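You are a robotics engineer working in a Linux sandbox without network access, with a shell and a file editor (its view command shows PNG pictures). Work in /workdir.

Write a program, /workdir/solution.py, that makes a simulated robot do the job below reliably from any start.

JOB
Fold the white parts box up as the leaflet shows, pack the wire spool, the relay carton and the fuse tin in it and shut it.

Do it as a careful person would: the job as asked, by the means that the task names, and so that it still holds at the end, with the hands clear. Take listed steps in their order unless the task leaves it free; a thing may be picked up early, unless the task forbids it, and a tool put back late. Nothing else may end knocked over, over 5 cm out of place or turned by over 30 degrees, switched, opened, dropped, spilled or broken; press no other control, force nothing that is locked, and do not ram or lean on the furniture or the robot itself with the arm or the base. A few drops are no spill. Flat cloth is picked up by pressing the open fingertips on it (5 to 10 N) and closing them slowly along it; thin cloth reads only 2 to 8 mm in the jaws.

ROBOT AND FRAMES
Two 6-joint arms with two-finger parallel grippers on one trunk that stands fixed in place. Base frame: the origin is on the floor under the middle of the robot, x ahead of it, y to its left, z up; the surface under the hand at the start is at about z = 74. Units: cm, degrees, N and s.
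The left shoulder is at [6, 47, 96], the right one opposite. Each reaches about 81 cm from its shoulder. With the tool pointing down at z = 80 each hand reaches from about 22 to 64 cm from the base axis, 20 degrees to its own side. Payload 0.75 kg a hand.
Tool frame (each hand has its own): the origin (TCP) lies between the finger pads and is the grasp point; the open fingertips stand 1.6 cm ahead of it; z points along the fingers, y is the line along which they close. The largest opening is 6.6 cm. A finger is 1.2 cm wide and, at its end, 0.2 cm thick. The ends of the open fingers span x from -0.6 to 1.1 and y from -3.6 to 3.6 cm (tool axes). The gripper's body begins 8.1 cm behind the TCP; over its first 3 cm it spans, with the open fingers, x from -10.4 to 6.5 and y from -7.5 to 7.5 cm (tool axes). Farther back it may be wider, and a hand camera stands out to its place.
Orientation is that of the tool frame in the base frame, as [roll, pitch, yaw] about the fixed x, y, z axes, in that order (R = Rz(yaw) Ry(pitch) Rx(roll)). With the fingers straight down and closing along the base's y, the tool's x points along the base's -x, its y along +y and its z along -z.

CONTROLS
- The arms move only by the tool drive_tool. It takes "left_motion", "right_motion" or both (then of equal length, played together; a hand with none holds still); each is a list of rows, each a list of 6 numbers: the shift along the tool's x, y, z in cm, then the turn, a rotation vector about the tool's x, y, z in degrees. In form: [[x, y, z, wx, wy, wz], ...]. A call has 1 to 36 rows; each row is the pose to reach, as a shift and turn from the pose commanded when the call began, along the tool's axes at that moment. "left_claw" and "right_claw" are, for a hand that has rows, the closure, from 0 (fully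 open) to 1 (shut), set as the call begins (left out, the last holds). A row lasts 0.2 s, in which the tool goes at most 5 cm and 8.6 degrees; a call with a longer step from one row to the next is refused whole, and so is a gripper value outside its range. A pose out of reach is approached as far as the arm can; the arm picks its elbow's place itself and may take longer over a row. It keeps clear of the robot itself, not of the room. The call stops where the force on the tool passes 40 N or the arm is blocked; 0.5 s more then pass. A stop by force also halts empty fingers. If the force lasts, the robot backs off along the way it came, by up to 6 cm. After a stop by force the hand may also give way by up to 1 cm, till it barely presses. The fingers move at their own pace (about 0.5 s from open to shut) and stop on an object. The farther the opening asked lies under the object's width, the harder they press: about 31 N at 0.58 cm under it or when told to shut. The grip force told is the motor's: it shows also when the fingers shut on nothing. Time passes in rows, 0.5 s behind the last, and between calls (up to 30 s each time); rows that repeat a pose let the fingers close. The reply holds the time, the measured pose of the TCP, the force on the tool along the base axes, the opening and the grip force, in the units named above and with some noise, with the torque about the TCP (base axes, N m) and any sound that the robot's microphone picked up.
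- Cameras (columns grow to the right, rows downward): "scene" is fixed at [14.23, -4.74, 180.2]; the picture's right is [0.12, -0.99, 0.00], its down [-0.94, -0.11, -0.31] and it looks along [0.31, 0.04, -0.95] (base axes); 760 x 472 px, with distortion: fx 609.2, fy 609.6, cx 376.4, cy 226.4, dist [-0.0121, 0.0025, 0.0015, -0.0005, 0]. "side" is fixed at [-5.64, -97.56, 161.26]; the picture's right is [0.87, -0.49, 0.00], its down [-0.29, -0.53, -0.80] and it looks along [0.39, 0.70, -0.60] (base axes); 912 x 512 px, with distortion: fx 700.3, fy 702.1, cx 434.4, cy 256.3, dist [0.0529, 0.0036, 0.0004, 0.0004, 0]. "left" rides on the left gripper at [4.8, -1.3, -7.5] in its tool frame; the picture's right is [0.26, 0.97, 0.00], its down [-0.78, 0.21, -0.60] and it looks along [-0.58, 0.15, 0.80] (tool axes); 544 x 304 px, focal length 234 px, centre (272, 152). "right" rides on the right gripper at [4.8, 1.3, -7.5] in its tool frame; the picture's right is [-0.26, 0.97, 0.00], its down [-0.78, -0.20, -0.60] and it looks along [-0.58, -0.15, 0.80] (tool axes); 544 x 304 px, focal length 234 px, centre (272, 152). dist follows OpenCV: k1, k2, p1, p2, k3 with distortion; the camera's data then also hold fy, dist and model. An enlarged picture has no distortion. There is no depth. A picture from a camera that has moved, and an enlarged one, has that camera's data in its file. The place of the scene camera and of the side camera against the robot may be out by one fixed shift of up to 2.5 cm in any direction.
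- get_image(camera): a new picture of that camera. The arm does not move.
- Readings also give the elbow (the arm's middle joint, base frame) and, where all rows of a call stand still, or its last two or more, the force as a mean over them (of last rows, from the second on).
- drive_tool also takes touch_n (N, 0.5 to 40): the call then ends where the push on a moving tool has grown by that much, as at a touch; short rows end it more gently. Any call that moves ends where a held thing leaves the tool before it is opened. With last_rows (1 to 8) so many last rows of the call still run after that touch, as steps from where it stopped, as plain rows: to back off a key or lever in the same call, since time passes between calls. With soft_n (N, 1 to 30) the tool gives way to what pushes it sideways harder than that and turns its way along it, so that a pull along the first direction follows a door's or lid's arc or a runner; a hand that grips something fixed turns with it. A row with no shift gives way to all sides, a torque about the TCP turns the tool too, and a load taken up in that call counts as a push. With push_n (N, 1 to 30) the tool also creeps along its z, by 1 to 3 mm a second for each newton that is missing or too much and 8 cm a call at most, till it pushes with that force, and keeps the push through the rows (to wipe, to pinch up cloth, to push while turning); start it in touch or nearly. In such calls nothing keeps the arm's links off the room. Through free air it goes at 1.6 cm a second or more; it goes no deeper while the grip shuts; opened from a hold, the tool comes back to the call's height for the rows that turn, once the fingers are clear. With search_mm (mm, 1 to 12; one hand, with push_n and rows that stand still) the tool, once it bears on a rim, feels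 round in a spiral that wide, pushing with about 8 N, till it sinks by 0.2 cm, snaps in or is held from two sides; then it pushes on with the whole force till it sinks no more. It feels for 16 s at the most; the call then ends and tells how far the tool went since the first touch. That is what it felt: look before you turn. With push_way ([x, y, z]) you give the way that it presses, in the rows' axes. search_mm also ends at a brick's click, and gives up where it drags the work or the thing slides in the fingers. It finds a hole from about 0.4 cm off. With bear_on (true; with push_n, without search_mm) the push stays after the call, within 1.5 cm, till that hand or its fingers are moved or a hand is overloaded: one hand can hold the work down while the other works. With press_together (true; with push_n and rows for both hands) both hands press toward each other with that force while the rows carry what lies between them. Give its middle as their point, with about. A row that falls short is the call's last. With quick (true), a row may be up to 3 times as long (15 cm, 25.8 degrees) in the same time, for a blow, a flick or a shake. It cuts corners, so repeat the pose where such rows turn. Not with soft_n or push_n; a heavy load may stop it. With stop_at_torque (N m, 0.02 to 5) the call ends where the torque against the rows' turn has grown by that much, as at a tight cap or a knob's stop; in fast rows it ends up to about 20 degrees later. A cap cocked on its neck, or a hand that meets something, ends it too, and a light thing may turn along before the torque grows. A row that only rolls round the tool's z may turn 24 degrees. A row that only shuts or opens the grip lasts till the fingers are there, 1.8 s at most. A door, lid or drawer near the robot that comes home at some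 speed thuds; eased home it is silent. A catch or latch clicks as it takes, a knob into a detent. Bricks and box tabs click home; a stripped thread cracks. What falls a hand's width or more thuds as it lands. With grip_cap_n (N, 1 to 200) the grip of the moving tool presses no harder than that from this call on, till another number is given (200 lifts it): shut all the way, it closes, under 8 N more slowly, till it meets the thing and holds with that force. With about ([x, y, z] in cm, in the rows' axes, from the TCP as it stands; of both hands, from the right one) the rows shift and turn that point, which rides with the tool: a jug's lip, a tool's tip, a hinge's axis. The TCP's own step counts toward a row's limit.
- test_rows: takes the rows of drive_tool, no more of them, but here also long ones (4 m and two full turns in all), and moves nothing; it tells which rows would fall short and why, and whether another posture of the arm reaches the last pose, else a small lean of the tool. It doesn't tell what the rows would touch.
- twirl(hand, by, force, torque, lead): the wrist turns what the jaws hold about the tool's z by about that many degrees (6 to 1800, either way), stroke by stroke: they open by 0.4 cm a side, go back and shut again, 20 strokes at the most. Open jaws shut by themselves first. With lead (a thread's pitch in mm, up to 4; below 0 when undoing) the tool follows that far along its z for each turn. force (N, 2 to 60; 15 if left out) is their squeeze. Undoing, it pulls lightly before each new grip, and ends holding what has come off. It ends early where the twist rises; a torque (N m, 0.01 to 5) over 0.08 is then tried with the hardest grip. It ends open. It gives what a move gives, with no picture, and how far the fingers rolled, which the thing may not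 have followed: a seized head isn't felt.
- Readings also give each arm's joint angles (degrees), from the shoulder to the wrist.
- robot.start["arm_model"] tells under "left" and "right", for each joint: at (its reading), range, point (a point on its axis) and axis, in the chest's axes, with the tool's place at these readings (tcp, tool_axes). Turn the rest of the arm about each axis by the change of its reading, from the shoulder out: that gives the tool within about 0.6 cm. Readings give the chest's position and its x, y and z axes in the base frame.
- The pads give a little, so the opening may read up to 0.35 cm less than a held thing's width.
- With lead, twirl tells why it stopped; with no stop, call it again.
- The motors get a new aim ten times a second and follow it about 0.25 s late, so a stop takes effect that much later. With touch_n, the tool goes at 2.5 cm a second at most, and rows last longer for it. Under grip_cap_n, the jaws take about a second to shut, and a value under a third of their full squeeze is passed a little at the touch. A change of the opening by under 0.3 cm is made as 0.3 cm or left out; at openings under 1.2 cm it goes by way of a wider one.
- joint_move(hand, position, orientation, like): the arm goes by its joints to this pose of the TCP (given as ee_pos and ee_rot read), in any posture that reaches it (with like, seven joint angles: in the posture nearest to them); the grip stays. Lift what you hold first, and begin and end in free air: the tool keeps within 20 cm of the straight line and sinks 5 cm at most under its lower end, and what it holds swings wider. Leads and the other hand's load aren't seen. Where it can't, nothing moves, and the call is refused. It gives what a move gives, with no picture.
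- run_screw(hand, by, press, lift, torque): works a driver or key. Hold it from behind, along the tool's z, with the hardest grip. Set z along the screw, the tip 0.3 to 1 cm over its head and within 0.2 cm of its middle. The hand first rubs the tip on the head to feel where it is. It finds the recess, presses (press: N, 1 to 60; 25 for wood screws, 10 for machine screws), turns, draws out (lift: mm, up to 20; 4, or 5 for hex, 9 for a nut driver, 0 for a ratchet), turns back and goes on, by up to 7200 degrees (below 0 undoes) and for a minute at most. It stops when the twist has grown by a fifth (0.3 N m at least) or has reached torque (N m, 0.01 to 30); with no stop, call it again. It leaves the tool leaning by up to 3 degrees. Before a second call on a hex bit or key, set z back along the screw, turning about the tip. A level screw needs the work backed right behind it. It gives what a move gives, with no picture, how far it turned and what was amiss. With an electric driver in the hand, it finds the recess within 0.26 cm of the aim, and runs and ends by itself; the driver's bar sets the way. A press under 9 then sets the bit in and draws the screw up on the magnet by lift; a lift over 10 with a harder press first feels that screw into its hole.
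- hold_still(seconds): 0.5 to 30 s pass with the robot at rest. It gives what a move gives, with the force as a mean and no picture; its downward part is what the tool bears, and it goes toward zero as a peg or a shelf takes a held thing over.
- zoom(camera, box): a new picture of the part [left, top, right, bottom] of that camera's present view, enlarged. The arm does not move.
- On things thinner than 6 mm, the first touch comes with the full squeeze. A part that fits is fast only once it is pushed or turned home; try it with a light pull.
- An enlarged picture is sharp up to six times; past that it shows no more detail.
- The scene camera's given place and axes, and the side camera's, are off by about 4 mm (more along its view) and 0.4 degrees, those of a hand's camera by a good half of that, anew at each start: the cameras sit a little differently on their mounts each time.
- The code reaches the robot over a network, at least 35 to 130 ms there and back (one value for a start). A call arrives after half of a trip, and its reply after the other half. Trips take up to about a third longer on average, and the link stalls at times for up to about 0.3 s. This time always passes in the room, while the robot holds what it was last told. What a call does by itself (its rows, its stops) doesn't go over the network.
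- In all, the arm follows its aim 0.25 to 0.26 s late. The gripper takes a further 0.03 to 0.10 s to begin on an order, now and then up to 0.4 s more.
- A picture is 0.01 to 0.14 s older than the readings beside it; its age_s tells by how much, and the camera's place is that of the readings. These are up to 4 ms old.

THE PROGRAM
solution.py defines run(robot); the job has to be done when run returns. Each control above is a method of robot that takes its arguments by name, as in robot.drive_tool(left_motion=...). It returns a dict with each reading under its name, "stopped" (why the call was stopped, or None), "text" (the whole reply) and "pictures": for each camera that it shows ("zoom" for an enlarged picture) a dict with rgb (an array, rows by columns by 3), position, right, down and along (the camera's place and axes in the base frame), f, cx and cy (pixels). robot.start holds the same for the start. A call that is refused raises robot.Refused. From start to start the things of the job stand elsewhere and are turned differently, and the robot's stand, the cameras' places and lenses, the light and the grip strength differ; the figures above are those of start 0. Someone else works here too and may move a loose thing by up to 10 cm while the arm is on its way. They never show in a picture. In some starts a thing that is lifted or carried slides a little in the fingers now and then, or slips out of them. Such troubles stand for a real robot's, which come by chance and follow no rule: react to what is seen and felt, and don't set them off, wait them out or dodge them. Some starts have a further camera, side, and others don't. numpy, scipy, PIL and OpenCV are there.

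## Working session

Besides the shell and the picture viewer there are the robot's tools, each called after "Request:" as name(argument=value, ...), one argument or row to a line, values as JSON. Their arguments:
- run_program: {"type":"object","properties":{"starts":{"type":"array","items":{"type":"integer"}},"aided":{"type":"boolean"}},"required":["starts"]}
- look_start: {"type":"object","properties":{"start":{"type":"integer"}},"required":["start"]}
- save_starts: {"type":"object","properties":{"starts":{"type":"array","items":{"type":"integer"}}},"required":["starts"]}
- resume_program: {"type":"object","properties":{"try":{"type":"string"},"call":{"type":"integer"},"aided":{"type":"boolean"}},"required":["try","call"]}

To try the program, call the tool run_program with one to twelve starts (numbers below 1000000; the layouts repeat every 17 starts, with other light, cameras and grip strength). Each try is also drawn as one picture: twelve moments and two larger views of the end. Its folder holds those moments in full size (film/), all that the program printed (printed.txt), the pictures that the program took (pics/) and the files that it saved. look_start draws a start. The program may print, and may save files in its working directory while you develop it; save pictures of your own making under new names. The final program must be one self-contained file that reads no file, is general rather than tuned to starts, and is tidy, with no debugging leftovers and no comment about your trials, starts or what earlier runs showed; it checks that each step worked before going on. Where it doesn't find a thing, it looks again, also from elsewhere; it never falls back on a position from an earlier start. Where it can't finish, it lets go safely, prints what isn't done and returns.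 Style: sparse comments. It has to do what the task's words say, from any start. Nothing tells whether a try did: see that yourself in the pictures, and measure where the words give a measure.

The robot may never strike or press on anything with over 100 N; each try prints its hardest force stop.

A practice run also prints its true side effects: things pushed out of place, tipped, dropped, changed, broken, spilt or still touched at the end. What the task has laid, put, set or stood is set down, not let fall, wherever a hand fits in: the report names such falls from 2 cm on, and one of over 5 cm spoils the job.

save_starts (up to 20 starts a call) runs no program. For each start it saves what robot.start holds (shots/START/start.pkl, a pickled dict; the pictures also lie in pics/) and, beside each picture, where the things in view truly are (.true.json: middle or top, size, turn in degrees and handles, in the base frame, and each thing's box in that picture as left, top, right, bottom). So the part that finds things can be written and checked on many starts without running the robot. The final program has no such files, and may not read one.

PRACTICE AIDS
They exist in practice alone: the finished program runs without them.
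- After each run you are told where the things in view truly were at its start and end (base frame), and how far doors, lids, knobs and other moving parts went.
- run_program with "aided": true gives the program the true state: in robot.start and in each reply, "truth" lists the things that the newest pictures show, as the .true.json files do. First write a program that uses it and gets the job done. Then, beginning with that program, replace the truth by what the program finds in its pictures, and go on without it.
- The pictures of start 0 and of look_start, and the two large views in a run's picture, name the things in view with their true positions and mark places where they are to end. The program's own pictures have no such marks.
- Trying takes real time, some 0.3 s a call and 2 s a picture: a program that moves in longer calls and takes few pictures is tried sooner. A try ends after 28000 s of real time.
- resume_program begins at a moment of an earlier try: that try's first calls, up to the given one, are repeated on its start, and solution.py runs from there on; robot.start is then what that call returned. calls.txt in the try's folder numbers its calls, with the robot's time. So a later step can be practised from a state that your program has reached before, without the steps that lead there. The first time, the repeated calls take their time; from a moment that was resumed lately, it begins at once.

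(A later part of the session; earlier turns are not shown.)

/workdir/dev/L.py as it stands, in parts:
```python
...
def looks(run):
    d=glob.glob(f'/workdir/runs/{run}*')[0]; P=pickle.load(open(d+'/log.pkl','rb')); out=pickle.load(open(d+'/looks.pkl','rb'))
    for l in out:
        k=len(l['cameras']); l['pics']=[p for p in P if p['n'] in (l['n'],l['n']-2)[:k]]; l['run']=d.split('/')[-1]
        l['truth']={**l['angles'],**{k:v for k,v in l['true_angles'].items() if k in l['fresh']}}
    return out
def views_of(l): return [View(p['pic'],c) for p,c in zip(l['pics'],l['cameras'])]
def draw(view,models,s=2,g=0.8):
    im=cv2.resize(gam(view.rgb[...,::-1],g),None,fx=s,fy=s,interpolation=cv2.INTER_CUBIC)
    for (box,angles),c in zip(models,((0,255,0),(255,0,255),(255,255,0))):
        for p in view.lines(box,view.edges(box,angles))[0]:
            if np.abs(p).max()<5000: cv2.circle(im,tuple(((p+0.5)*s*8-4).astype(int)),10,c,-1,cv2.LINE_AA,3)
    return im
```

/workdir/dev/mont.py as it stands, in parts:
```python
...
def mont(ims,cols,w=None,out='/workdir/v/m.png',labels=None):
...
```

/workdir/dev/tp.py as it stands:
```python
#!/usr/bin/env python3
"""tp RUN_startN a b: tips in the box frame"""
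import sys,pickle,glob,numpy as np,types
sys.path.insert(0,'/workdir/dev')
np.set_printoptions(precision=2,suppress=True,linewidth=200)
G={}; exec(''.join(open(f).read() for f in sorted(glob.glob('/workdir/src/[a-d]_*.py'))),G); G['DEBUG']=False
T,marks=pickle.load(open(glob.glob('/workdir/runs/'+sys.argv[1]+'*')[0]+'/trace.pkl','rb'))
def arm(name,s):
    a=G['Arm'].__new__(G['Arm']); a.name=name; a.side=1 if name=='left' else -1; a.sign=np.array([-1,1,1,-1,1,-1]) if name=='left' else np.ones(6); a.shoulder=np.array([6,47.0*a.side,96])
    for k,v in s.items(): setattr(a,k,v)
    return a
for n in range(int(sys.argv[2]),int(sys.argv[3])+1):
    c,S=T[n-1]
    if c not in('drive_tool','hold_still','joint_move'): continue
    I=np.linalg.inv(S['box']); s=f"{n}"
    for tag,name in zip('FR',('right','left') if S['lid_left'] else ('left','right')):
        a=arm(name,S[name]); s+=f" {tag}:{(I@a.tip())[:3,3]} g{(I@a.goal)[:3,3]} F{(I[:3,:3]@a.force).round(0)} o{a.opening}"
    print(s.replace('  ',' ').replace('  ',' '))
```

Request:
run_program(
  starts=[26,27,28,29,30,31,32,33],
  aided=true,
)

```text
start 26: the program ran to its end; ended at 1119 s after 483 calls; force stops 0; side effects: none; picture: runs/056_start26/film.png
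truly, at the start (base frame, cm): white parts box middle [44.6, 11.5, 74.1], turned 165.0 degrees; wire spool middle [34.0, 36.5, 74.9], turned -87.0 degrees; white parts box inside top [44.5, 11.3, 74.3], turned 165.0 degrees; relay carton middle [38.7, -32.1, 74.9], turned 45.0 degrees; fuse tin middle [52.6, -30.0, 74.8], turned 52.0 degrees; white parts box lid middle [39.4, -7.9, 74.1], turned to 0.0 degrees (shut 90.0, open 0.0); white parts box right lid wing middle [29.4, -5.6, 74.1], turned to 0.0 degrees (shut 90.0, open 0.0); white parts box lid flap middle [36.9, -17.0, 74.1], turned to 0.0 degrees (shut 90.0, open 0.0); white parts box right side middle [33.6, 14.4, 74.1], turned to -0.0 degrees (shut 90.0, open 0.0); white parts box right back ear middle [31.0, 4.5, 74.1], turned to 0.0 degrees (shut 90.0, open 0.0); white parts box back wall middle [41.9, 1.5, 74.1], turned to -0.0 degrees (shut 90.0, open 0.0); white parts box left lid wing middle [49.1, -10.9, 74.1], turned to 0.0 degrees (shut 90.0, open 0.0); white parts box right front ear middle [36.3, 24.3, 74.1], turned to -0.0 degrees (shut 90.0, open 0.0); white parts box front wall middle [47.3, 21.5, 74.1], turned to -0.0 degrees (shut 90.0, open 0.0); white parts box left back ear middle [52.8, -1.3, 74.1], turned to 0.0 degrees (shut 90.0, open 0.0); white parts box wall top middle [48.0, 24.4, 74.1], turned to -0.0 degrees (shut 90.0, open 0.0)
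truly, at the end (base frame, cm): white parts box middle [37.4, -2.2, 74.1], turned -179.0 degrees; relay carton middle [40.2, 0.4, 75.2], turned 93.0 degrees; fuse tin middle [33.6, 0.1, 75.1], turned 92.0 degrees
truly, parts that move: white parts box lid turns from 90 (shut) to 0 (open) degrees: 0 at the start, -0.9 to 92.1 on the way, 92.1 at the end; white parts box right lid wing turns from 90 (shut) to 0 (open) degrees: 0 at the start, 0 to 164 on the way, 98.1 at the end; white parts box lid flap turns from 90 (shut) to 0 (open) degrees: 0 at the start, -28.9 to 110.9 on the way, 87.6 at the end; white parts box right side turns from 90 (shut) to 0 (open) degrees: -0 at the start, -0 to 147.6 on the way, 89.4 at the end; white parts box right back ear turns from 90 (shut) to 0 (open) degrees: 0 at the start, -31.3 to 152.7 on the way, 89.5 at the end; white parts box back wall turns from 90 (shut) to 0 (open) degrees: -0 at the start, -1 to 90.5 on the way, 87.6 at the end; white parts box left lid wing turns from 90 (shut) to 0 (open) degrees: 0 at the start, 0 to 166.6 on the way, 99.4 at the end; white parts box right front ear turns from 90 (shut) to 0 (open) degrees: -0 at the start, -31.3 to 148 on the way, 89.6 at the end

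start 27: the program ran to its end; ended at 1241 s after 508 calls; force stops 0; side effects: none; picture: runs/056_start27/film.png
truly, at the start (base frame, cm): white parts box middle [44.1, 5.5, 74.1], turned 142.0 degrees; wire spool middle [44.9, 34.0, 74.9], turned 123.0 degrees; white parts box inside top [44.0, 5.3, 74.3], turned 142.0 degrees; relay carton middle [36.0, -32.2, 74.9], turned -89.0 degrees; fuse tin middle [52.8, -27.8, 74.8], turned -84.0 degrees; white parts box right side middle [35.2, 12.4, 74.1], turned to -0.0 degrees (shut 90.0, open 0.0); white parts box right back ear middle [28.9, 4.3, 74.1], turned to 0.0 degrees (shut 90.0, open 0.0); white parts box left lid wing middle [39.6, -17.0, 74.1], turned to 0.0 degrees (shut 90.0, open 0.0); white parts box right front ear middle [41.5, 20.5, 74.1], turned to -0.0 degrees (shut 90.0, open 0.0); white parts box back wall middle [37.8, -2.7, 74.1], turned to -0.0 degrees (shut 90.0, open 0.0); white parts box lid flap middle [26.0, -17.8, 74.1], turned to 0.0 degrees (shut 90.0, open 0.0); white parts box lid middle [31.7, -10.4, 74.1], turned to 0.0 degrees (shut 90.0, open 0.0); white parts box front wall middle [50.5, 13.6, 74.1], turned to -0.0 degrees (shut 90.0, open 0.0); white parts box right lid wing middle [23.5, -4.4, 74.1], turned to 0.0 degrees (shut 90.0, open 0.0); white parts box left back ear middle [46.7, -9.6, 74.1], turned to 0.0 degrees (shut 90.0, open 0.0); white parts box wall top middle [52.3, 16.0, 74.1], turned to -0.0 degrees (shut 90.0, open 0.0)
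truly, at the end (base frame, cm): white parts box middle [37.5, -2.7, 74.1], turned -179.0 degrees; relay carton middle [40.4, -0.7, 75.2], turned 92.0 degrees; fuse tin middle [33.8, -0.2, 75.1], turned -89.0 degrees
truly, parts that move: white parts box right side turns from 90 (shut) to 0 (open) degrees: -0 at the start, -0 to 147.7 on the way, 89.3 at the end; white parts box right back ear turns from 90 (shut) to 0 (open) degrees: 0 at the start, -31.7 to 151.5 on the way, 89.5 at the end; white parts box left lid wing turns from 90 (shut) to 0 (open) degrees: 0 at the start, 0 to 167 on the way, 99.6 at the end; white parts box right front ear turns from 90 (shut) to 0 (open) degrees: -0 at the start, -31.8 to 148 on the way, 89.6 at the end; white parts box back wall turns from 90 (shut) to 0 (open) degrees: -0 at the start, -1.1 to 90.5 on the way, 87.6 at the end; white parts box lid flap turns from 90 (shut) to 0 (open) degrees: 0 at the start, -29.6 to 111.7 on the way, 87.4 at the end; white parts box lid turns from 90 (shut) to 0 (open) degrees: 0 at the start, -4.8 to 92.3 on the way, 92.3 at the end; white parts box front wall turns from 90 (shut) to 0 (open) degrees: -0 at the start, -0.3 to 90.5 on the way, 89.5 at the end
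Trying again: drive_tool was refused: row 1 steps farther than a row can; nothing moved.

start 28: the program ran to its end; ended at 1317 s after 523 calls; force stops 0; side effects: none; picture: runs/056_start28/film.png
truly, at the start (base frame, cm): white parts box middle [38.0, 6.2, 74.1], turned -156.0 degrees; wire spool middle [51.5, 46.2, 74.9], turned 62.0 degrees; white parts box inside top [38.1, 6.0, 74.3], turned -156.0 degrees; relay carton middle [51.2, -39.6, 74.9], turned 133.0 degrees; fuse tin middle [60.4, -32.9, 74.8], turned 64.0 degrees; white parts box wall top middle [32.6, 18.3, 74.1], turned to -0.0 degrees (shut 90.0, open 0.0); white parts box front wall middle [33.8, 15.6, 74.1], turned to -0.0 degrees (shut 90.0, open 0.0); white parts box inner wall middle [31.4, 21.0, 74.1], turned to -0.0 degrees (shut 90.0, open 0.0); white parts box left front ear middle [44.2, 20.1, 74.1], turned to -0.0 degrees (shut 90.0, open 0.0); white parts box right lid wing middle [36.9, -16.7, 74.1], turned to 0.0 degrees (shut 90.0, open 0.0); white parts box left side middle [48.4, 10.7, 74.1], turned to -0.0 degrees (shut 90.0, open 0.0); white parts box right front ear middle [23.5, 11.0, 74.1], turned to -0.0 degrees (shut 90.0, open 0.0); white parts box right back ear middle [31.8, -7.8, 74.1], turned to 0.0 degrees (shut 90.0, open 0.0); white parts box lid middle [46.1, -12.2, 74.1], turned to 0.0 degrees (shut 90.0, open 0.0); white parts box lid flap middle [49.9, -20.8, 74.1], turned to 0.0 degrees (shut 90.0, open 0.0); white parts box right side middle [27.7, 1.6, 74.1], turned to -0.0 degrees (shut 90.0, open 0.0)
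truly, at the end (base frame, cm): white parts box middle [34.2, -2.7, 74.1], turned 175.0 degrees; wire spool middle [51.5, 46.2, 74.9], turned 62.0 degrees; white parts box inside top [34.2, -2.9, 74.3], turned 175.0 degrees; relay carton middle [46.9, -47.6, 74.9], turned 149.0 degrees; fuse tin middle [60.4, -32.9, 74.8], turned 64.0 degrees; white parts box lid flap middle [31.8, -30.2, 79.1], turned to 65.4 degrees (shut 90.0, open 0.0); white parts box right lid wing middle [24.0, -21.9, 77.7], turned to 82.0 degrees (shut 90.0, open 0.0); white parts box lid middle [32.5, -22.7, 75.7], turned to 8.5 degrees (shut 90.0, open 0.0); white parts box left lid wing middle [40.9, -23.4, 77.7], turned to 81.3 degrees (shut 90.0, open 0.0)
truly, parts that move: white parts box wall top turns from 90 (shut) to 0 (open) degrees: -0 at the start, -1.1 to 91.6 on the way, 82.5 at the end; white parts box front wall turns from 90 (shut) to 0 (open) degrees: -0 at the start, -0.2 to 90.5 on the way, 89.5 at the end; white parts box inner wall turns from 90 (shut) to 0 (open) degrees: -0 at the start, -0 to 124.6 on the way, 96.7 at the end; white parts box left front ear turns from 90 (shut) to 0 (open) degrees: -0 at the start, -14.4 to 148.2 on the way, 89.6 at the end; white parts box right lid wing turns from 90 (shut) to 0 (open) degrees: 0 at the start, 0 to 138.4 on the way, 82 at the end; white parts box left side turns from 90 (shut) to 0 (open) degrees: -0 at the start, -0 to 141.6 on the way, 88.9 at the end; white parts box right front ear turns from 90 (shut) to 0 (open) degrees: -0 at the start, -42.2 to 147.8 on the way, 89.6 at the end; white parts box right back ear turns from 90 (shut) to 0 (open) degrees: 0 at the start, -42.1 to 147.4 on the way, 86.9 at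 the end
Trying again: drive_tool was refused: row 1 steps farther than a row can; nothing moved.
Trying again: the wing is folded by only 82 degrees.
Trying again: the box moved under the hand.
Trying again: the box moved under the hand.
Trying again: the box moved under the hand.
Trying again: the box moved under the hand.
the wing is folded by only 82 degrees

start 29: the program ran to its end; ended at 1244 s after 517 calls; force stops 0; side effects: none; picture: runs/056_start29/film.png
truly, at the start (base frame, cm): white parts box middle [39.7, -2.2, 74.1], turned -13.0 degrees; wire spool middle [35.5, 46.5, 74.9], turned -85.0 degrees; white parts box inside top [39.8, -2.0, 74.3], turned -13.0 degrees; relay carton middle [48.9, -31.9, 74.9], turned 145.0 degrees; fuse tin middle [38.4, -30.1, 74.8], turned -8.0 degrees; white parts box inner wall middle [36.1, -18.1, 74.1], turned to -0.0 degrees (shut 90.0, open 0.0); white parts box wall top middle [36.8, -15.2, 74.1], turned to -0.0 degrees (shut 90.0, open 0.0); white parts box right front ear middle [48.5, -14.7, 74.1], turned to -0.0 degrees (shut 90.0, open 0.0); white parts box left back ear middle [31.0, 10.3, 74.1], turned to 0.0 degrees (shut 90.0, open 0.0); white parts box front wall middle [37.4, -12.3, 74.1], turned to -0.0 degrees (shut 90.0, open 0.0); white parts box back wall middle [42.0, 7.9, 74.1], turned to -0.0 degrees (shut 90.0, open 0.0); white parts box left lid wing middle [34.3, 20.0, 74.1], turned to 0.0 degrees (shut 90.0, open 0.0); white parts box left side middle [28.7, 0.3, 74.1], turned to -0.0 degrees (shut 90.0, open 0.0); white parts box lid middle [44.2, 17.4, 74.1], turned to 0.0 degrees (shut 90.0, open 0.0); white parts box left front ear middle [26.4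, -9.7, 74.1], turned to -0.0 degrees (shut 90.0, open 0.0); white parts box right side middle [50.8, -4.7, 74.1], turned to -0.0 degrees (shut 90.0, open 0.0)
truly, at the end (base frame, cm): white parts box middle [37.8, 2.9, 74.1], turned -1.0 degrees; relay carton middle [40.8, 5.4, 75.2], turned 90.0 degrees
truly, parts that move: white parts box inner wall turns from 90 (shut) to 0 (open) degrees: -0 at the start, -0 to 123.7 on the way, 93.1 at the end; white parts box wall top turns from 90 (shut) to 0 (open) degrees: -0 at the start, -0.7 to 89.5 on the way, 86.1 at the end; white parts box right front ear turns from 90 (shut) to 0 (open) degrees: -0 at the start, -10.8 to 147.7 on the way, 89.6 at the end; white parts box left back ear turns from 90 (shut) to 0 (open) degrees: 0 at the start, -32.7 to 150 on the way, 89.5 at the end; white parts box front wall turns from 90 (shut) to 0 (open) degrees: -0 at the start, -0.3 to 90.6 on the way, 89.5 at the end; white parts box back wall turns from 90 (shut) to 0 (open) degrees: -0 at the start, -1.2 to 90.5 on the way, 87.7 at the end; white parts box left lid wing turns from 90 (shut) to 0 (open) degrees: 0 at the start, 0 to 167.1 on the way, 99.9 at the end; white parts box left side turns from 90 (shut) to 0 (open) degrees: -0 at the start, -0 to 148 on the way, 90 at the end
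Trying again: the fuse tin was not grasped well.
Trying again: drive_tool was refused: row 1 steps farther than a row can; nothing moved.

start 30: the program ran to its end; ended at 1157 s after 493 calls; force stops 0; side effects: none; picture: runs/056_start30/film.png
truly, at the start (base frame, cm): white parts box middle [47.3, 9.4, 74.1], turned 171.0 degrees; wire spool middle [34.9, 31.3, 74.9], turned 156.0 degrees; white parts box inside top [47.3, 9.2, 74.3], turned 171.0 degrees; relay carton middle [43.9, -31.9, 74.9], turned 57.0 degrees; fuse tin middle [29.6, -38.1, 74.8], turned -82.0 degrees; white parts box right side middle [36.1, 11.2, 74.1], turned to -0.0 degrees (shut 90.0, open 0.0); white parts box right front ear middle [37.7, 21.3, 74.1], turned to -0.0 degrees (shut 90.0, open 0.0); white parts box right back ear middle [34.5, 1.0, 74.1], turned to 0.0 degrees (shut 90.0, open 0.0); white parts box right lid wing middle [34.0, -9.2, 74.1], turned to 0.0 degrees (shut 90.0, open 0.0); white parts box front wall middle [48.9, 19.6, 74.1], turned to -0.0 degrees (shut 90.0, open 0.0); white parts box wall top middle [49.4, 22.5, 74.1], turned to -0.0 degrees (shut 90.0, open 0.0); white parts box back wall middle [45.7, -0.8, 74.1], turned to -0.0 degrees (shut 90.0, open 0.0); white parts box lid flap middle [42.7, -19.7, 74.1], turned to 0.0 degrees (shut 90.0, open 0.0); white parts box lid middle [44.1, -10.5, 74.1], turned to 0.0 degrees (shut 90.0, open 0.0); white parts box inner wall middle [49.9, 25.5, 74.1], turned to -0.0 degrees (shut 90.0, open 0.0); white parts box left side middle [58.5, 7.6, 74.1], turned to -0.0 degrees (shut 90.0, open 0.0)
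truly, at the end (base frame, cm): white parts box middle [36.8, -2.3, 74.1], turned -179.0 degrees; relay carton middle [39.6, -0.2, 75.2], turned -88.0 degrees; fuse tin middle [33.1, -0.2, 75.1], turned 91.0 degrees
truly, parts that move: white parts box right side turns from 90 (shut) to 0 (open) degrees: -0 at the start, -0 to 148.3 on the way, 89.3 at the end; white parts box right front ear turns from 90 (shut) to 0 (open) degrees: -0 at the start, -34.3 to 147.8 on the way, 89.6 at the end; white parts box right back ear turns from 90 (shut) to 0 (open) degrees: 0 at the start, -34.2 to 149.9 on the way, 89.6 at the end; white parts box right lid wing turns from 90 (shut) to 0 (open) degrees: 0 at the start, -0.1 to 162.8 on the way, 97.4 at the end; white parts box front wall turns from 90 (shut) to 0 (open) degrees: -0 at the start, -0.3 to 90.6 on the way, 89.5 at the end; white parts box wall top turns from 90 (shut) to 0 (open) degrees: -0 at the start, -1.2 to 89.8 on the way, 86 at the end; white parts box back wall turns from 90 (shut) to 0 (open) degrees: -0 at the start, -1.1 to 90.5 on the way, 90 at the end; white parts box lid flap turns from 90 (shut) to 0 (open) degrees: 0 at the start, -29 to 111.8 on the way, 88.9 at the end

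start 31: the program ran to its end; ended at 1168 s after 494 calls; force stops 0; side effects: none; picture: runs/056_start31/film.png
truly, at the start (base frame, cm): white parts box middle [40.0, 11.0, 74.1], turned -176.0 degrees; wire spool middle [47.2, 37.9, 74.9], turned -88.0 degrees; white parts box inside top [40.0, 10.8, 74.3], turned -176.0 degrees; relay carton middle [46.0, -36.6, 74.9], turned 177.0 degrees; fuse tin middle [34.1, -28.3, 74.8], turned -16.0 degrees; white parts box right side middle [28.7, 10.3, 74.1], turned to -0.0 degrees (shut 90.0, open 0.0); white parts box right front ear middle [28.1, 20.5, 74.1], turned to -0.0 degrees (shut 90.0, open 0.0); white parts box front wall middle [39.4, 21.3, 74.1], turned to -0.0 degrees (shut 90.0, open 0.0); white parts box wall top middle [39.2, 24.3, 74.1], turned to -0.0 degrees (shut 90.0, open 0.0); white parts box right lid wing middle [31.2, -10.1, 74.1], turned to 0.0 degrees (shut 90.0, open 0.0); white parts box right back ear middle [29.4, 0.0, 74.1], turned to 0.0 degrees (shut 90.0, open 0.0); white parts box inner wall middle [39.0, 27.2, 74.1], turned to -0.0 degrees (shut 90.0, open 0.0); white parts box lid middle [41.3, -9.1, 74.1], turned to 0.0 degrees (shut 90.0, open 0.0); white parts box back wall middle [40.7, 0.7, 74.1], turned to -0.0 degrees (shut 90.0, open 0.0); white parts box lid flap middle [41.9, -18.4, 74.1], turned to 0.0 degrees (shut 90.0, open 0.0); white parts box left side middle [51.3, 11.7, 74.1], turned to -0.0 degrees (shut 90.0, open 0.0)
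truly, at the end (base frame, cm): white parts box middle [37.5, -2.8, 74.1], turned -180.0 degrees; relay carton middle [40.4, -1.0, 75.2], turned 90.0 degrees; fuse tin middle [34.1, -0.7, 75.1], turned 90.0 degrees
truly, parts that move: white parts box right side turns from 90 (shut) to 0 (open) degrees: -0 at the start, -0 to 148.2 on the way, 89.3 at the end; white parts box right front ear turns from 90 (shut) to 0 (open) degrees: -0 at the start, -33.9 to 147.7 on the way, 89.6 at the end; white parts box front wall turns from 90 (shut) to 0 (open) degrees: -0 at the start, -0.3 to 90.5 on the way, 89.5 at the end; white parts box wall top turns from 90 (shut) to 0 (open) degrees: -0 at the start, -1.1 to 88.7 on the way, 84.8 at the end; white parts box right lid wing turns from 90 (shut) to 0 (open) degrees: 0 at the start, 0 to 166.5 on the way, 99.6 at the end; white parts box right back ear turns from 90 (shut) to 0 (open) degrees: 0 at the start, -33.8 to 151.7 on the way, 90 at the end; white parts box inner wall turns from 90 (shut) to 0 (open) degrees: -0 at the start, -0.1 to 125.2 on the way, 94.4 at the end; white parts box lid turns from 90 (shut) to 0 (open) degrees: 0 at the start, -0.9 to 92.3 on the way, 92.3 at the end

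start 32: the program ran to its end; ended at 1121 s after 482 calls; force stops 0; side effects: none; picture: runs/056_start32/film.png
truly, at the start (base frame, cm): white parts box middle [33.2, 4.6, 74.1], turned -153.0 degrees; wire spool middle [34.4, 33.5, 74.9], turned 31.0 degrees; white parts box inside top [33.2, 4.5, 74.3], turned -153.0 degrees; relay carton middle [35.0, -34.3, 74.9], turned -81.0 degrees; fuse tin middle [52.2, -35.6, 74.8], turned -78.0 degrees; white parts box right lid wing middle [33.4, -18.2, 74.1], turned to 0.0 degrees (shut 90.0, open 0.0); white parts box lid middle [42.3, -13.3, 74.1], turned to 0.0 degrees (shut 90.0, open 0.0); white parts box lid flap middle [46.6, -21.6, 74.1], turned to 0.0 degrees (shut 90.0, open 0.0); white parts box right back ear middle [27.8, -9.6, 74.1], turned to 0.0 degrees (shut 90.0, open 0.0); white parts box front wall middle [28.5, 13.8, 74.1], turned to -0.0 degrees (shut 90.0, open 0.0); white parts box wall top middle [27.1, 16.5, 74.1], turned to -0.0 degrees (shut 90.0, open 0.0); white parts box left front ear middle [38.6, 18.9, 74.1], turned to -0.0 degrees (shut 90.0, open 0.0); white parts box back wall middle [37.9, -4.5, 74.1], turned to -0.0 degrees (shut 90.0, open 0.0); white parts box inner wall middle [25.8, 19.1, 74.1], turned to -0.0 degrees (shut 90.0, open 0.0); white parts box left side middle [43.2, 9.8, 74.1], turned to -0.0 degrees (shut 90.0, open 0.0); white parts box left lid wing middle [51.6, -8.9, 74.1], turned to 0.0 degrees (shut 90.0, open 0.0)
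truly, at the end (base frame, cm): white parts box middle [37.6, -3.1, 74.1], turned -180.0 degrees; relay carton middle [40.5, -0.9, 75.2], turned -90.0 degrees; fuse tin middle [34.0, -0.4, 75.1], turned 90.0 degrees
truly, parts that move: white parts box right lid wing turns from 90 (shut) to 0 (open) degrees: 0 at the start, 0 to 165.7 on the way, 98.8 at the end; white parts box lid turns from 90 (shut) to 0 (open) degrees: 0 at the start, -1.2 to 93.2 on the way, 93.2 at the end; white parts box lid flap turns from 90 (shut) to 0 (open) degrees: 0 at the start, -30.3 to 111.4 on the way, 86.6 at the end; white parts box right back ear turns from 90 (shut) to 0 (open) degrees: 0 at the start, -39.4 to 150.8 on the way, 89.5 at the end; white parts box front wall turns from 90 (shut) to 0 (open) degrees: -0 at the start, -0.2 to 90.5 on the way, 89.5 at the end; white parts box wall top turns from 90 (shut) to 0 (open) degrees: -0 at the start, -0.9 to 87.3 on the way, 84.3 at the end; white parts box left front ear turns from 90 (shut) to 0 (open) degrees: -0 at the start, -14.5 to 148.5 on the way, 89.6 at the end; white parts box back wall turns from 90 (shut) to 0 (open) degrees: -0 at the start, -1.1 to 90.5 on the way, 87.7 at the end

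start 33: the program ran to its end; ended at 1128 s after 473 calls; force stops 0; side effects: none; picture: runs/056_start33/film.png
truly, at the start (base frame, cm): white parts box middle [41.3, -0.9, 74.1], turned -10.0 degrees; wire spool middle [45.8, 45.9, 74.9], turned 29.0 degrees; white parts box inside top [41.3, -0.8, 74.3], turned -10.0 degrees; relay carton middle [28.3, -32.8, 74.9], turned -157.0 degrees; fuse tin middle [44.1, -28.8, 74.8], turned 63.0 degrees; white parts box left back ear middle [31.9, 11.1, 74.1], turned to 0.0 degrees (shut 90.0, open 0.0); white parts box left side middle [30.1, 1.0, 74.1], turned to -0.0 degrees (shut 90.0, open 0.0); white parts box back wall middle [43.0, 9.3, 74.1], turned to -0.0 degrees (shut 90.0, open 0.0); white parts box inner wall middle [38.5, -16.9, 74.1], turned to -0.0 degrees (shut 90.0, open 0.0); white parts box wall top middle [39.0, -14.0, 74.1], turned to -0.0 degrees (shut 90.0, open 0.0); white parts box left lid wing middle [34.7, 21.0, 74.1], turned to 0.0 degrees (shut 90.0, open 0.0); white parts box front wall middle [39.5, -11.1, 74.1], turned to -0.0 degrees (shut 90.0, open 0.0); white parts box lid middle [44.7, 18.9, 74.1], turned to 0.0 degrees (shut 90.0, open 0.0); white parts box right front ear middle [50.7, -12.9, 74.1], turned to -0.0 degrees (shut 90.0, open 0.0); white parts box left front ear middle [28.4, -9.1, 74.1], turned to -0.0 degrees (shut 90.0, open 0.0); white parts box right back ear middle [54.1, 7.3, 74.1], turned to 0.0 degrees (shut 90.0, open 0.0)
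truly, at the end (base frame, cm): white parts box middle [37.8, 2.8, 74.1], turned -4.0 degrees; relay carton middle [40.9, 5.6, 75.2], turned -93.0 degrees
truly, parts that move: white parts box left back ear turns from 90 (shut) to 0 (open) degrees: 0 at the start, -36 to 150.8 on the way, 89.6 at the end; white parts box left side turns from 90 (shut) to 0 (open) degrees: -0 at the start, -0 to 148.7 on the way, 89.3 at the end; white parts box back wall turns from 90 (shut) to 0 (open) degrees: -0 at the start, -1.2 to 90.5 on the way, 87.6 at the end; white parts box inner wall turns from 90 (shut) to 0 (open) degrees: -0 at the start, -0 to 122.5 on the way, 94 at the end; white parts box wall top turns from 90 (shut) to 0 (open) degrees: -0 at the start, -0 to 88.8 on the way, 85.2 at the end; white parts box left lid wing turns from 90 (shut) to 0 (open) degrees: 0 at the start, -0.4 to 165.2 on the way, 98.5 at the end; white parts box front wall turns from 90 (shut) to 0 (open) degrees: -0 at the start, -0.3 to 90.6 on the way, 89.5 at the end; white parts box lid turns from 90 (shut) to 0 (open) degrees: 0 at the start, -1.2 to 92.2 on the way, 92.2 at the end
```

```bash
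cd /workdir; for d in runs/056_*; do echo "#### $(basename $d)"; grep -oE "RETRY.{0,90}|FAILED.*|[0-9]+:s[^|]*BAD[^|]*|Traceback|DONE.*|[0-9]+ (flap pushed|tucked|pressed)[^|]*" $d/out.txt | sed 's/ F\[[^]]*\] op [0-9.]*//' | tr '\n' ';' | cut -c1-700; echo; done; echo; sed -n '/^\[7 /,$p' runs/056_start28/out.txt | cut -c1-420
```

```text
#### 056_start26
469 flap pushed: be+=90 bw=89 lid=55 flap=107 e[-0.3 -0.3 -0 ] ;471 tucked: lid=78 flap=95 e[-0.1 -0.1 -0.2] ;474 pressed: lid=91 flap=89 e[-0.1 0.1 -0 ] ;DONE 481 1113.3;

#### 056_start27
176:s74 fe+-10(-15) be+-5(-15)BAD s+88 ;RETRY 235 drive_tool was refused: row 1 steps farther than a row can; nothing moved;246:s70 be+-8 be--8 fw2 iw5(17)BAD bw0 lid0 w+0 w-0 flap-2 ;493 flap pushed: be+=90 bw=87 lid=56 flap=107 e[-0.5 -0.3 -0.1] ;495 tucked: lid=79 flap=94 e[-0.2 -0.2 -0.3] ;498 pressed: lid=90 flap=89 e[-0.3 -0 0 ] ;DONE 505 1220.1;

#### 056_start28
131:s67 fe--5(-1) be--35(-1)BAD s-85 ;176:s61R4 e0.5 fe+-18 be+-8(-20)BAD s+88 ;RETRY 235 drive_tool was refused: row 1 steps farther than a row can; nothing moved;246:s67 e0.5 be+-10 be--35 fw0 iw5(20)BAD bw-1 lid0 w+0 w-0 flap0 ;340:s55R4 e0.5 bw26 lid1(30)BAD flap32(27) ;RETRY 384 the wing is folded by only 82 degrees;RETRY 405 the box moved under the hand;415:s56R4 e0.5 bw9(2) lid2(12)BAD flap65 ;432:s50R4 e0.5 w-102(81)BAD ;RETRY 432 the box moved under the hand;442:s59R4 e0.4 bw12(2)BAD lid2(11) flap65 ;459:s44R12 w-105(81)BAD ;RETRY 459 the box moved under the hand;486:s45R12 e0.4 w-105(81)BAD ;RETRY 486 the box moved under the hand;RETRY 513 the wing is folded by only 82 degrees;FAIL

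#### 056_start29
RETRY 90 the fuse tin was not grasped well;RETRY 245 drive_tool was refused: row 1 steps farther than a row can; nothing moved;502 flap pushed: be+=90 bw=88 lid=56 flap=106 e[-0.4 -0.5 0.1] ;504 tucked: lid=78 flap=95 e[-0 -0.2 -0.1] ;507 pressed: lid=92 flap=88 e[-0.1 0.1 -0.1] ;DONE 514 1232.1;

#### 056_start30
479 flap pushed: be+=90 flap=110 e[-0.6 -0.4 -0.1] ;481 tucked: lid=77 flap=98 e[-0.3 -0.3 -0.2] ;484 pressed: lid=89 flap=91 e[-0.1 0 -0.2] ;DONE 491 1149.1;

#### 056_start31
480 flap pushed: be+=90 bw=89 lid=55 flap=108 e[-0.5 -0.4 -0 ] ;482 tucked: lid=78 flap=95 e[-0.2 -0.2 -0.1] ;485 pressed: lid=91 flap=88 e[-0.2 0.2 -0.1] ;DONE 492 1151.8;

#### 056_start32
138:s85 fe--8(-1) be--12(-1)BAD s-82 ;468 flap pushed: be+=90 bw=85 lid=61 flap=106 e[-0.5 -0.4 -0.1] ;470 tucked: bw=87 lid=81 flap=93 e[-0.2 -0.2 -0.2] ;473 pressed: lid=91 flap=89 e[-0.3 0.2 0 ] ;DONE 480 1110.0;

#### 056_start33
459 flap pushed: be+=90 bw=85 lid=59 flap=105 e[-0.2 -0.3 -0 ] ;461 tucked: lid=80 flap=93 e[ 0 -0.2 -0.2] ;464 pressed: bw=88 lid=91 flap=89 e[ 0.1 0.1 -0.1] ;DONE 471 1119.4;


[7 back ears in n275 t570] 282:s52R4 | 289:s49R4 e0.4 be--2 | 300:s48R12 e0.5 be-92 | 
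[8 back ears in n300 t629] 304:s53R4 e0.6 be+-20 | 315:s53R4 e0.7 be+90 | 
[9 back wall up n315 t676] 320:s54R4 e0.6 flap5(0) | 330:s53R4 e0.7 flap18 | 335 back up: be+=88 be-=90 lid=30 e[-0 -0.1 0.3] F[ 2 2 -0] op 2.91 | 340:s55R4 e0.5 bw26 lid1(30)BAD flap32(27) | 
[10 wings in n340 t739] 352:s58R4 e0.5 bw29 lid1 w-85(81) | 
[11 wings in n352 t791] 364:s47R12 e0.8 bw28 lid2 w+80 | 
[12 flap in n364 t842] 365:s54R4 e0.6 flap-2(-12) | 376:s55R4 bw7 flap65 | 
[13 wings creased n376 t895] 384:s55R4 e0.4 w-82 | RETRY 384 the wing is folded by only 82 degrees
394:s61 e0.7 bw7 lid2(11) flap65 | 405:s59R4 e0.7 w-85(81) | RETRY 405 the box moved under the hand
415:s56R4 e0.5 bw9(2) lid2(12)BAD flap65 | 421:s53R4 e0.6 | 432:s50R4 e0.5 w-102(81)BAD | RETRY 432 the box moved under the hand
442:s59R4 e0.4 bw12(2)BAD lid2(11) flap65 | 448:s61 | 459:s44R12 w-105(81)BAD | RETRY 459 the box moved under the hand
469:s57R4 e0.4 bw11(2) lid2(11) flap65 | 475:s58R4 | 486:s45R12 e0.4 w-105(81)BAD | RETRY 486 the box moved under the hand
496:s56R4 bw8 lid2(9) flap65 | 502:s54R4 e0.7 | 513:s57R4 e0.4 w-82 | RETRY 513 the wing is folded by only 82 degrees
FAILED the wing is folded by only 82 degrees
```

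```bash
cd /workdir; sed -n '1,/^\[7 /p' runs/056_start28/out.txt | cut -c1-700; grep -E "^\[6 " runs/056_start27/out.txt runs/056_start29/out.txt | cut -c1-300; python3 dev/tp.py 056_start28 228 236 | cut -c1-200; grep -n "^23[3-7] " runs/056_start28/calls.txt; for s in 26 27 28 29 30 31 32 33; do grep "^\[0" runs/056_start$s/out.txt; done
```

```text
[0 finding the box n0 t0] 14 0.27 
[1 making room n49 t97] 56:rela 0.78 d0.1 e0.8 | 60 grasped: e[ 0.4 -0.2 -0.3] F[ 3 -1 2] op 3.92 | 62 set down: e[ 0.2 -0.1 0.1] F[-1 -0 1] op 3.92 | 
[2 sides up n67 t142] 70:s87 | 74:s88R4 | 77:s87 | 81:s88 e0.4 | 84:s87 e0.4 | 88:s91 e0.4 | 91:s86 e0.4 | 95:s85 | 105:s89 s-0 | 115:s88 s-5 | 125:s85 e0.4 s-20 | 131:s67 fe--5(-1) be--35(-1)BAD s-85 | 
[3 sides up n132 t267] 136:s65 | 140:s77 e0.4 | 150:s73 e0.4 s+0 | 160:s71 s+12 | 170:s72 s+25(28) | 176:s61R4 e0.5 fe+-18 be+-8(-20)BAD s+88 | 
[4 front ears in n177 t364] 186:s62 e0.5 fe+-20 | 197:s66 fe+88 | 
[5 front ears in n197 t409] 201:s64 fe--2 | 212:s60 e0.5 fe-88 | 
[6 front wall up and locked n212 t446] 220:s66 e0.5 iw0 | 230:s65 e0.5 iw5 | !! 235 ['stopped in row 1 (left hand): the held thing left the tool; the commanded pose is now the measured one'] | RETRY 235 drive_tool was refused: row 1 steps farther than a row can; nothing moved
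246:s67 e0.5 be+-10 be--35 fw0 iw5(20)BAD bw-1 lid0 w+0 w-0 flap0 | 254:s58R4 e0.7 iw18 | 263 clamped: s+=89 s-=87 fe+=90 fe-=90 be+=-20 fw=90 wt=48 iw=125 e[0.1 0.3 1 ] F[ 5 -5 12] op 1.23 | 267:s47R12 | !! 271 ['heard: click, click'] | 272 slid: s-=89 wt=90 iw=90 e[ 0.2 -0.1 -1.1] F[-4 6 10] op 0.92 | 
[7 back ears in n275 t570] 282:s52R4 | 289:s49R4 e0.4 be--2 | 300:s48R12 e0.5 be-92 | 
runs/056_start27/out.txt:[6 front wall up and locked n212 t473] 220:s71 iw0 | 230:s73 iw5 | !! 235 ['stopped in row 1 (left hand): the held thing left the tool; the commanded pose is now the measured one'] | RETRY 235 drive_tool was refused: row 1 steps farther than a row can; nothing moved
runs/056_start29/out.txt:[6 front wall up and locked n232 t510] 240:s76 iw-2 | !! 245 ['stopped in row 1 (right hand): the held thing left the tool; the commanded pose is now the measured one'] | RETRY 245 drive_tool was refused: row 1 steps farther than a row can; nothing moved
229 F:[ -0.07 -16.18 0.67] g[ -0. -16. 0.6] F[-3. 2. -2.] o6.61 R:[0.02 4.2 0.45] g[0.05 4.06 0.58] F[-1. 0. 26.] o6.58
231 F:[ 0.16 -16.22 0.14] g[ 0. -16.  0.18] F[-1. 2. 21.] o6.61 R:[0.01 4.16 0.44] g[0.05 4.03 0.58] F[-2. -1. 24.] o6.58
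232 F:[ 0.15 -15.82 0.31] g[ 0. -15.77 0.38] F[ 2. -5. 20.] o5.82 R:[0.01 4.17 0.44] g[0.05 4.03 0.58] F[-1. -1. 25.] o6.58
233 F:[ 0.11 -15.11 1.97] g[ 0. -14.94 2.05] F[ 6. -12. 26.] o5.49 R:[0. 4.18 0.43] g[0.05 4.03 0.58] F[-1. -1. 25.] o6.58
234 F:[ 0.09 -15.13 1.96] g[ 0. -14.94 2.05] F[ 4. -12. 25.] o5.43 R:[0. 4.19 0.43] g[0.05 4.03 0.58] F[-1. 1. 25.] o6.58
235 F:[ -0.18 -15.52 2.26] g[ 0. -14.94 2.05] F[ 3. -4. 2.] o5.1 R:[0.04 4.13 0.42] g[0.05 4.03 0.58] F[-0. 1. 4.] o6.61
236 F:[ -0.23 -15.56 2.29] g[ -0.18 -15.52 2.26] F[-0. -1. 6.] o6.22 R:[0.02 4.11 0.43] g[0.05 4.03 0.58] F[-1. -1. 2.] o6.61
233:233 484.2 s drive_tool
234:234 487.8 s hold_still
235:235 489.4 s drive_tool
236:236 490.4 s drive_tool
237:237 491.3 s drive_tool
[0 finding the box n0 t0] 14 0.28 
[0 finding the box n0 t0] 14 0.28 
[0 finding the box n0 t0] 14 0.27 
[0 finding the box n0 t0] 14 0.32 
[0 finding the box n0 t0] 14 0.26 
[0 finding the box n0 t0] 14 0.31 
[0 finding the box n0 t0] 14 0.28 
[0 finding the box n0 t0] 14 0.31 
```

View /workdir/runs/056_start28/film.png

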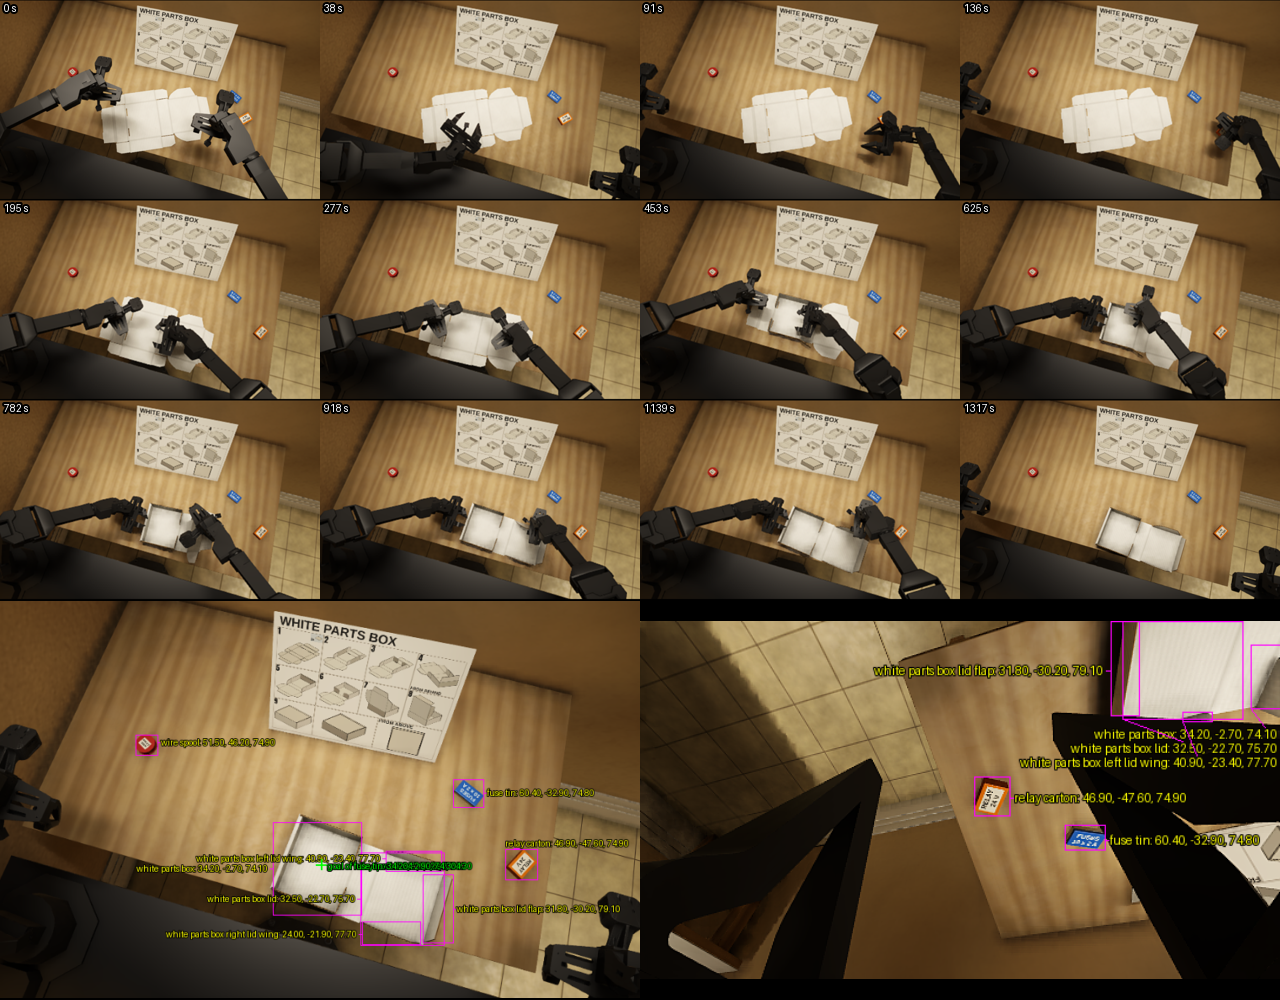

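```bash
cd /workdir/dev; cat > w15.py <<'E'
"""w15 RUN n,n: found (green) and true (magenta) overlays, cropped"""
from L import *
ims=[];lab=[]
for l in looks(sys.argv[1]):
    if str(l['n']) in sys.argv[2].split(','):
        v=views_of(l)[0]; A={**l['angles'],**l['true_angles']}; D=inv(l['true_box'])@l['found']
        im=draw(v,[(l['found'],l['found_angles']),(l['true_box'],A)],2); ims.append(im[130:-130,200:-200]); lab.append(f"{l['n']}")
        print(l['n'],'d',D[:2,3],round(np.degrees(np.arctan2(D[1,0],D[0,0])),1),'at',l['true_box'][:2,3])
mont(ims,2,900,labels=lab); print(v.camera, v.f)
E
python3 w15.py 056_start28 91,220,320,384; python3 - <<'E'
import pickle,numpy as np
np.set_printoptions(precision=2,suppress=True,linewidth=200)
from scipy.spatial.transform import Rotation as R
for s in (26,27,28,29,30,31,32,33):
    T,m=pickle.load(open(f'/workdir/runs/056_start{s}/trace.pkl','rb')); S=T[60][1]; C=S['correction']; c=S['whole'][0]
    print(s,'fix',S['fix'],'cam',c[:3,3],'moved',(C@c)[:3,3]-c[:3,3],R.from_matrix(C[:3,:3]).as_rotvec(degrees=True),'f',round(S['whole'][1]))
E
```

```text
91 d [-0.02  0.07] 1.0 at [34.77  5.6 ]
220 d [-0.11 -0.05] 1.2 at [40.17  3.9 ]
320 d [-0.22 -0.04] 1.1 at [37.77 -2.5 ]
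384 d [-0.24 -0.06] 0.5 at [37.17 -3.2 ]
[[  0.28  -0.92   0.27  22.06]
 [ -0.96  -0.27   0.08  -5.99]
 [ -0.    -0.28  -0.96 182.54]
 [  0.     0.     0.     1.  ]] 1042.3
26 fix [ 0.26 -0.3   0.  ] cam [ 24.48 -17.15 175.68] moved [ 0.37 -1.9  -0.82] [ 0.23  0.16 -0.28] f 456
27 fix [0.23 0.17 0.  ] cam [ 20.93  -5.9  171.32] moved [ 0.83 -0.86 -0.99] [-0.31 -0.14  0.52] f 564
28 fix [0.47 0.5  0.  ] cam [ 20.15  -6.95 182.76] moved [ 1.91  0.96 -0.22] [-0.05  0.55  0.96] f 554
29 fix [-0.31 -0.16  0.  ] cam [ 17.18   6.5  182.7 ] moved [1.68 0.49 0.45] [ 0.33  0.64 -0.28] f 568
30 fix [ 0.47 -0.31  0.  ] cam [ 24.79   6.08 181.32] moved [ 1.68 -1.96 -0.68] [ 0.53 -0.09 -0.38] f 387
31 fix [0.15 0.3  0.  ] cam [ 70.82  11.66 171.84] moved [-1.27 -1.55  0.23] [ 0.26 -0.73 -0.33] f 507
32 fix [-0.12  0.28  0.  ] cam [ 41.88  -7.54 178.63] moved [-0.42  0.1  -1.23] [0.65 0.04 0.39] f 358
33 fix [0.21 0.19 0.  ] cam [ 20.48 -13.65 182.44] moved [-0.01 -0.36  0.3 ] [-0.16  0.47  0.38] f 323
```

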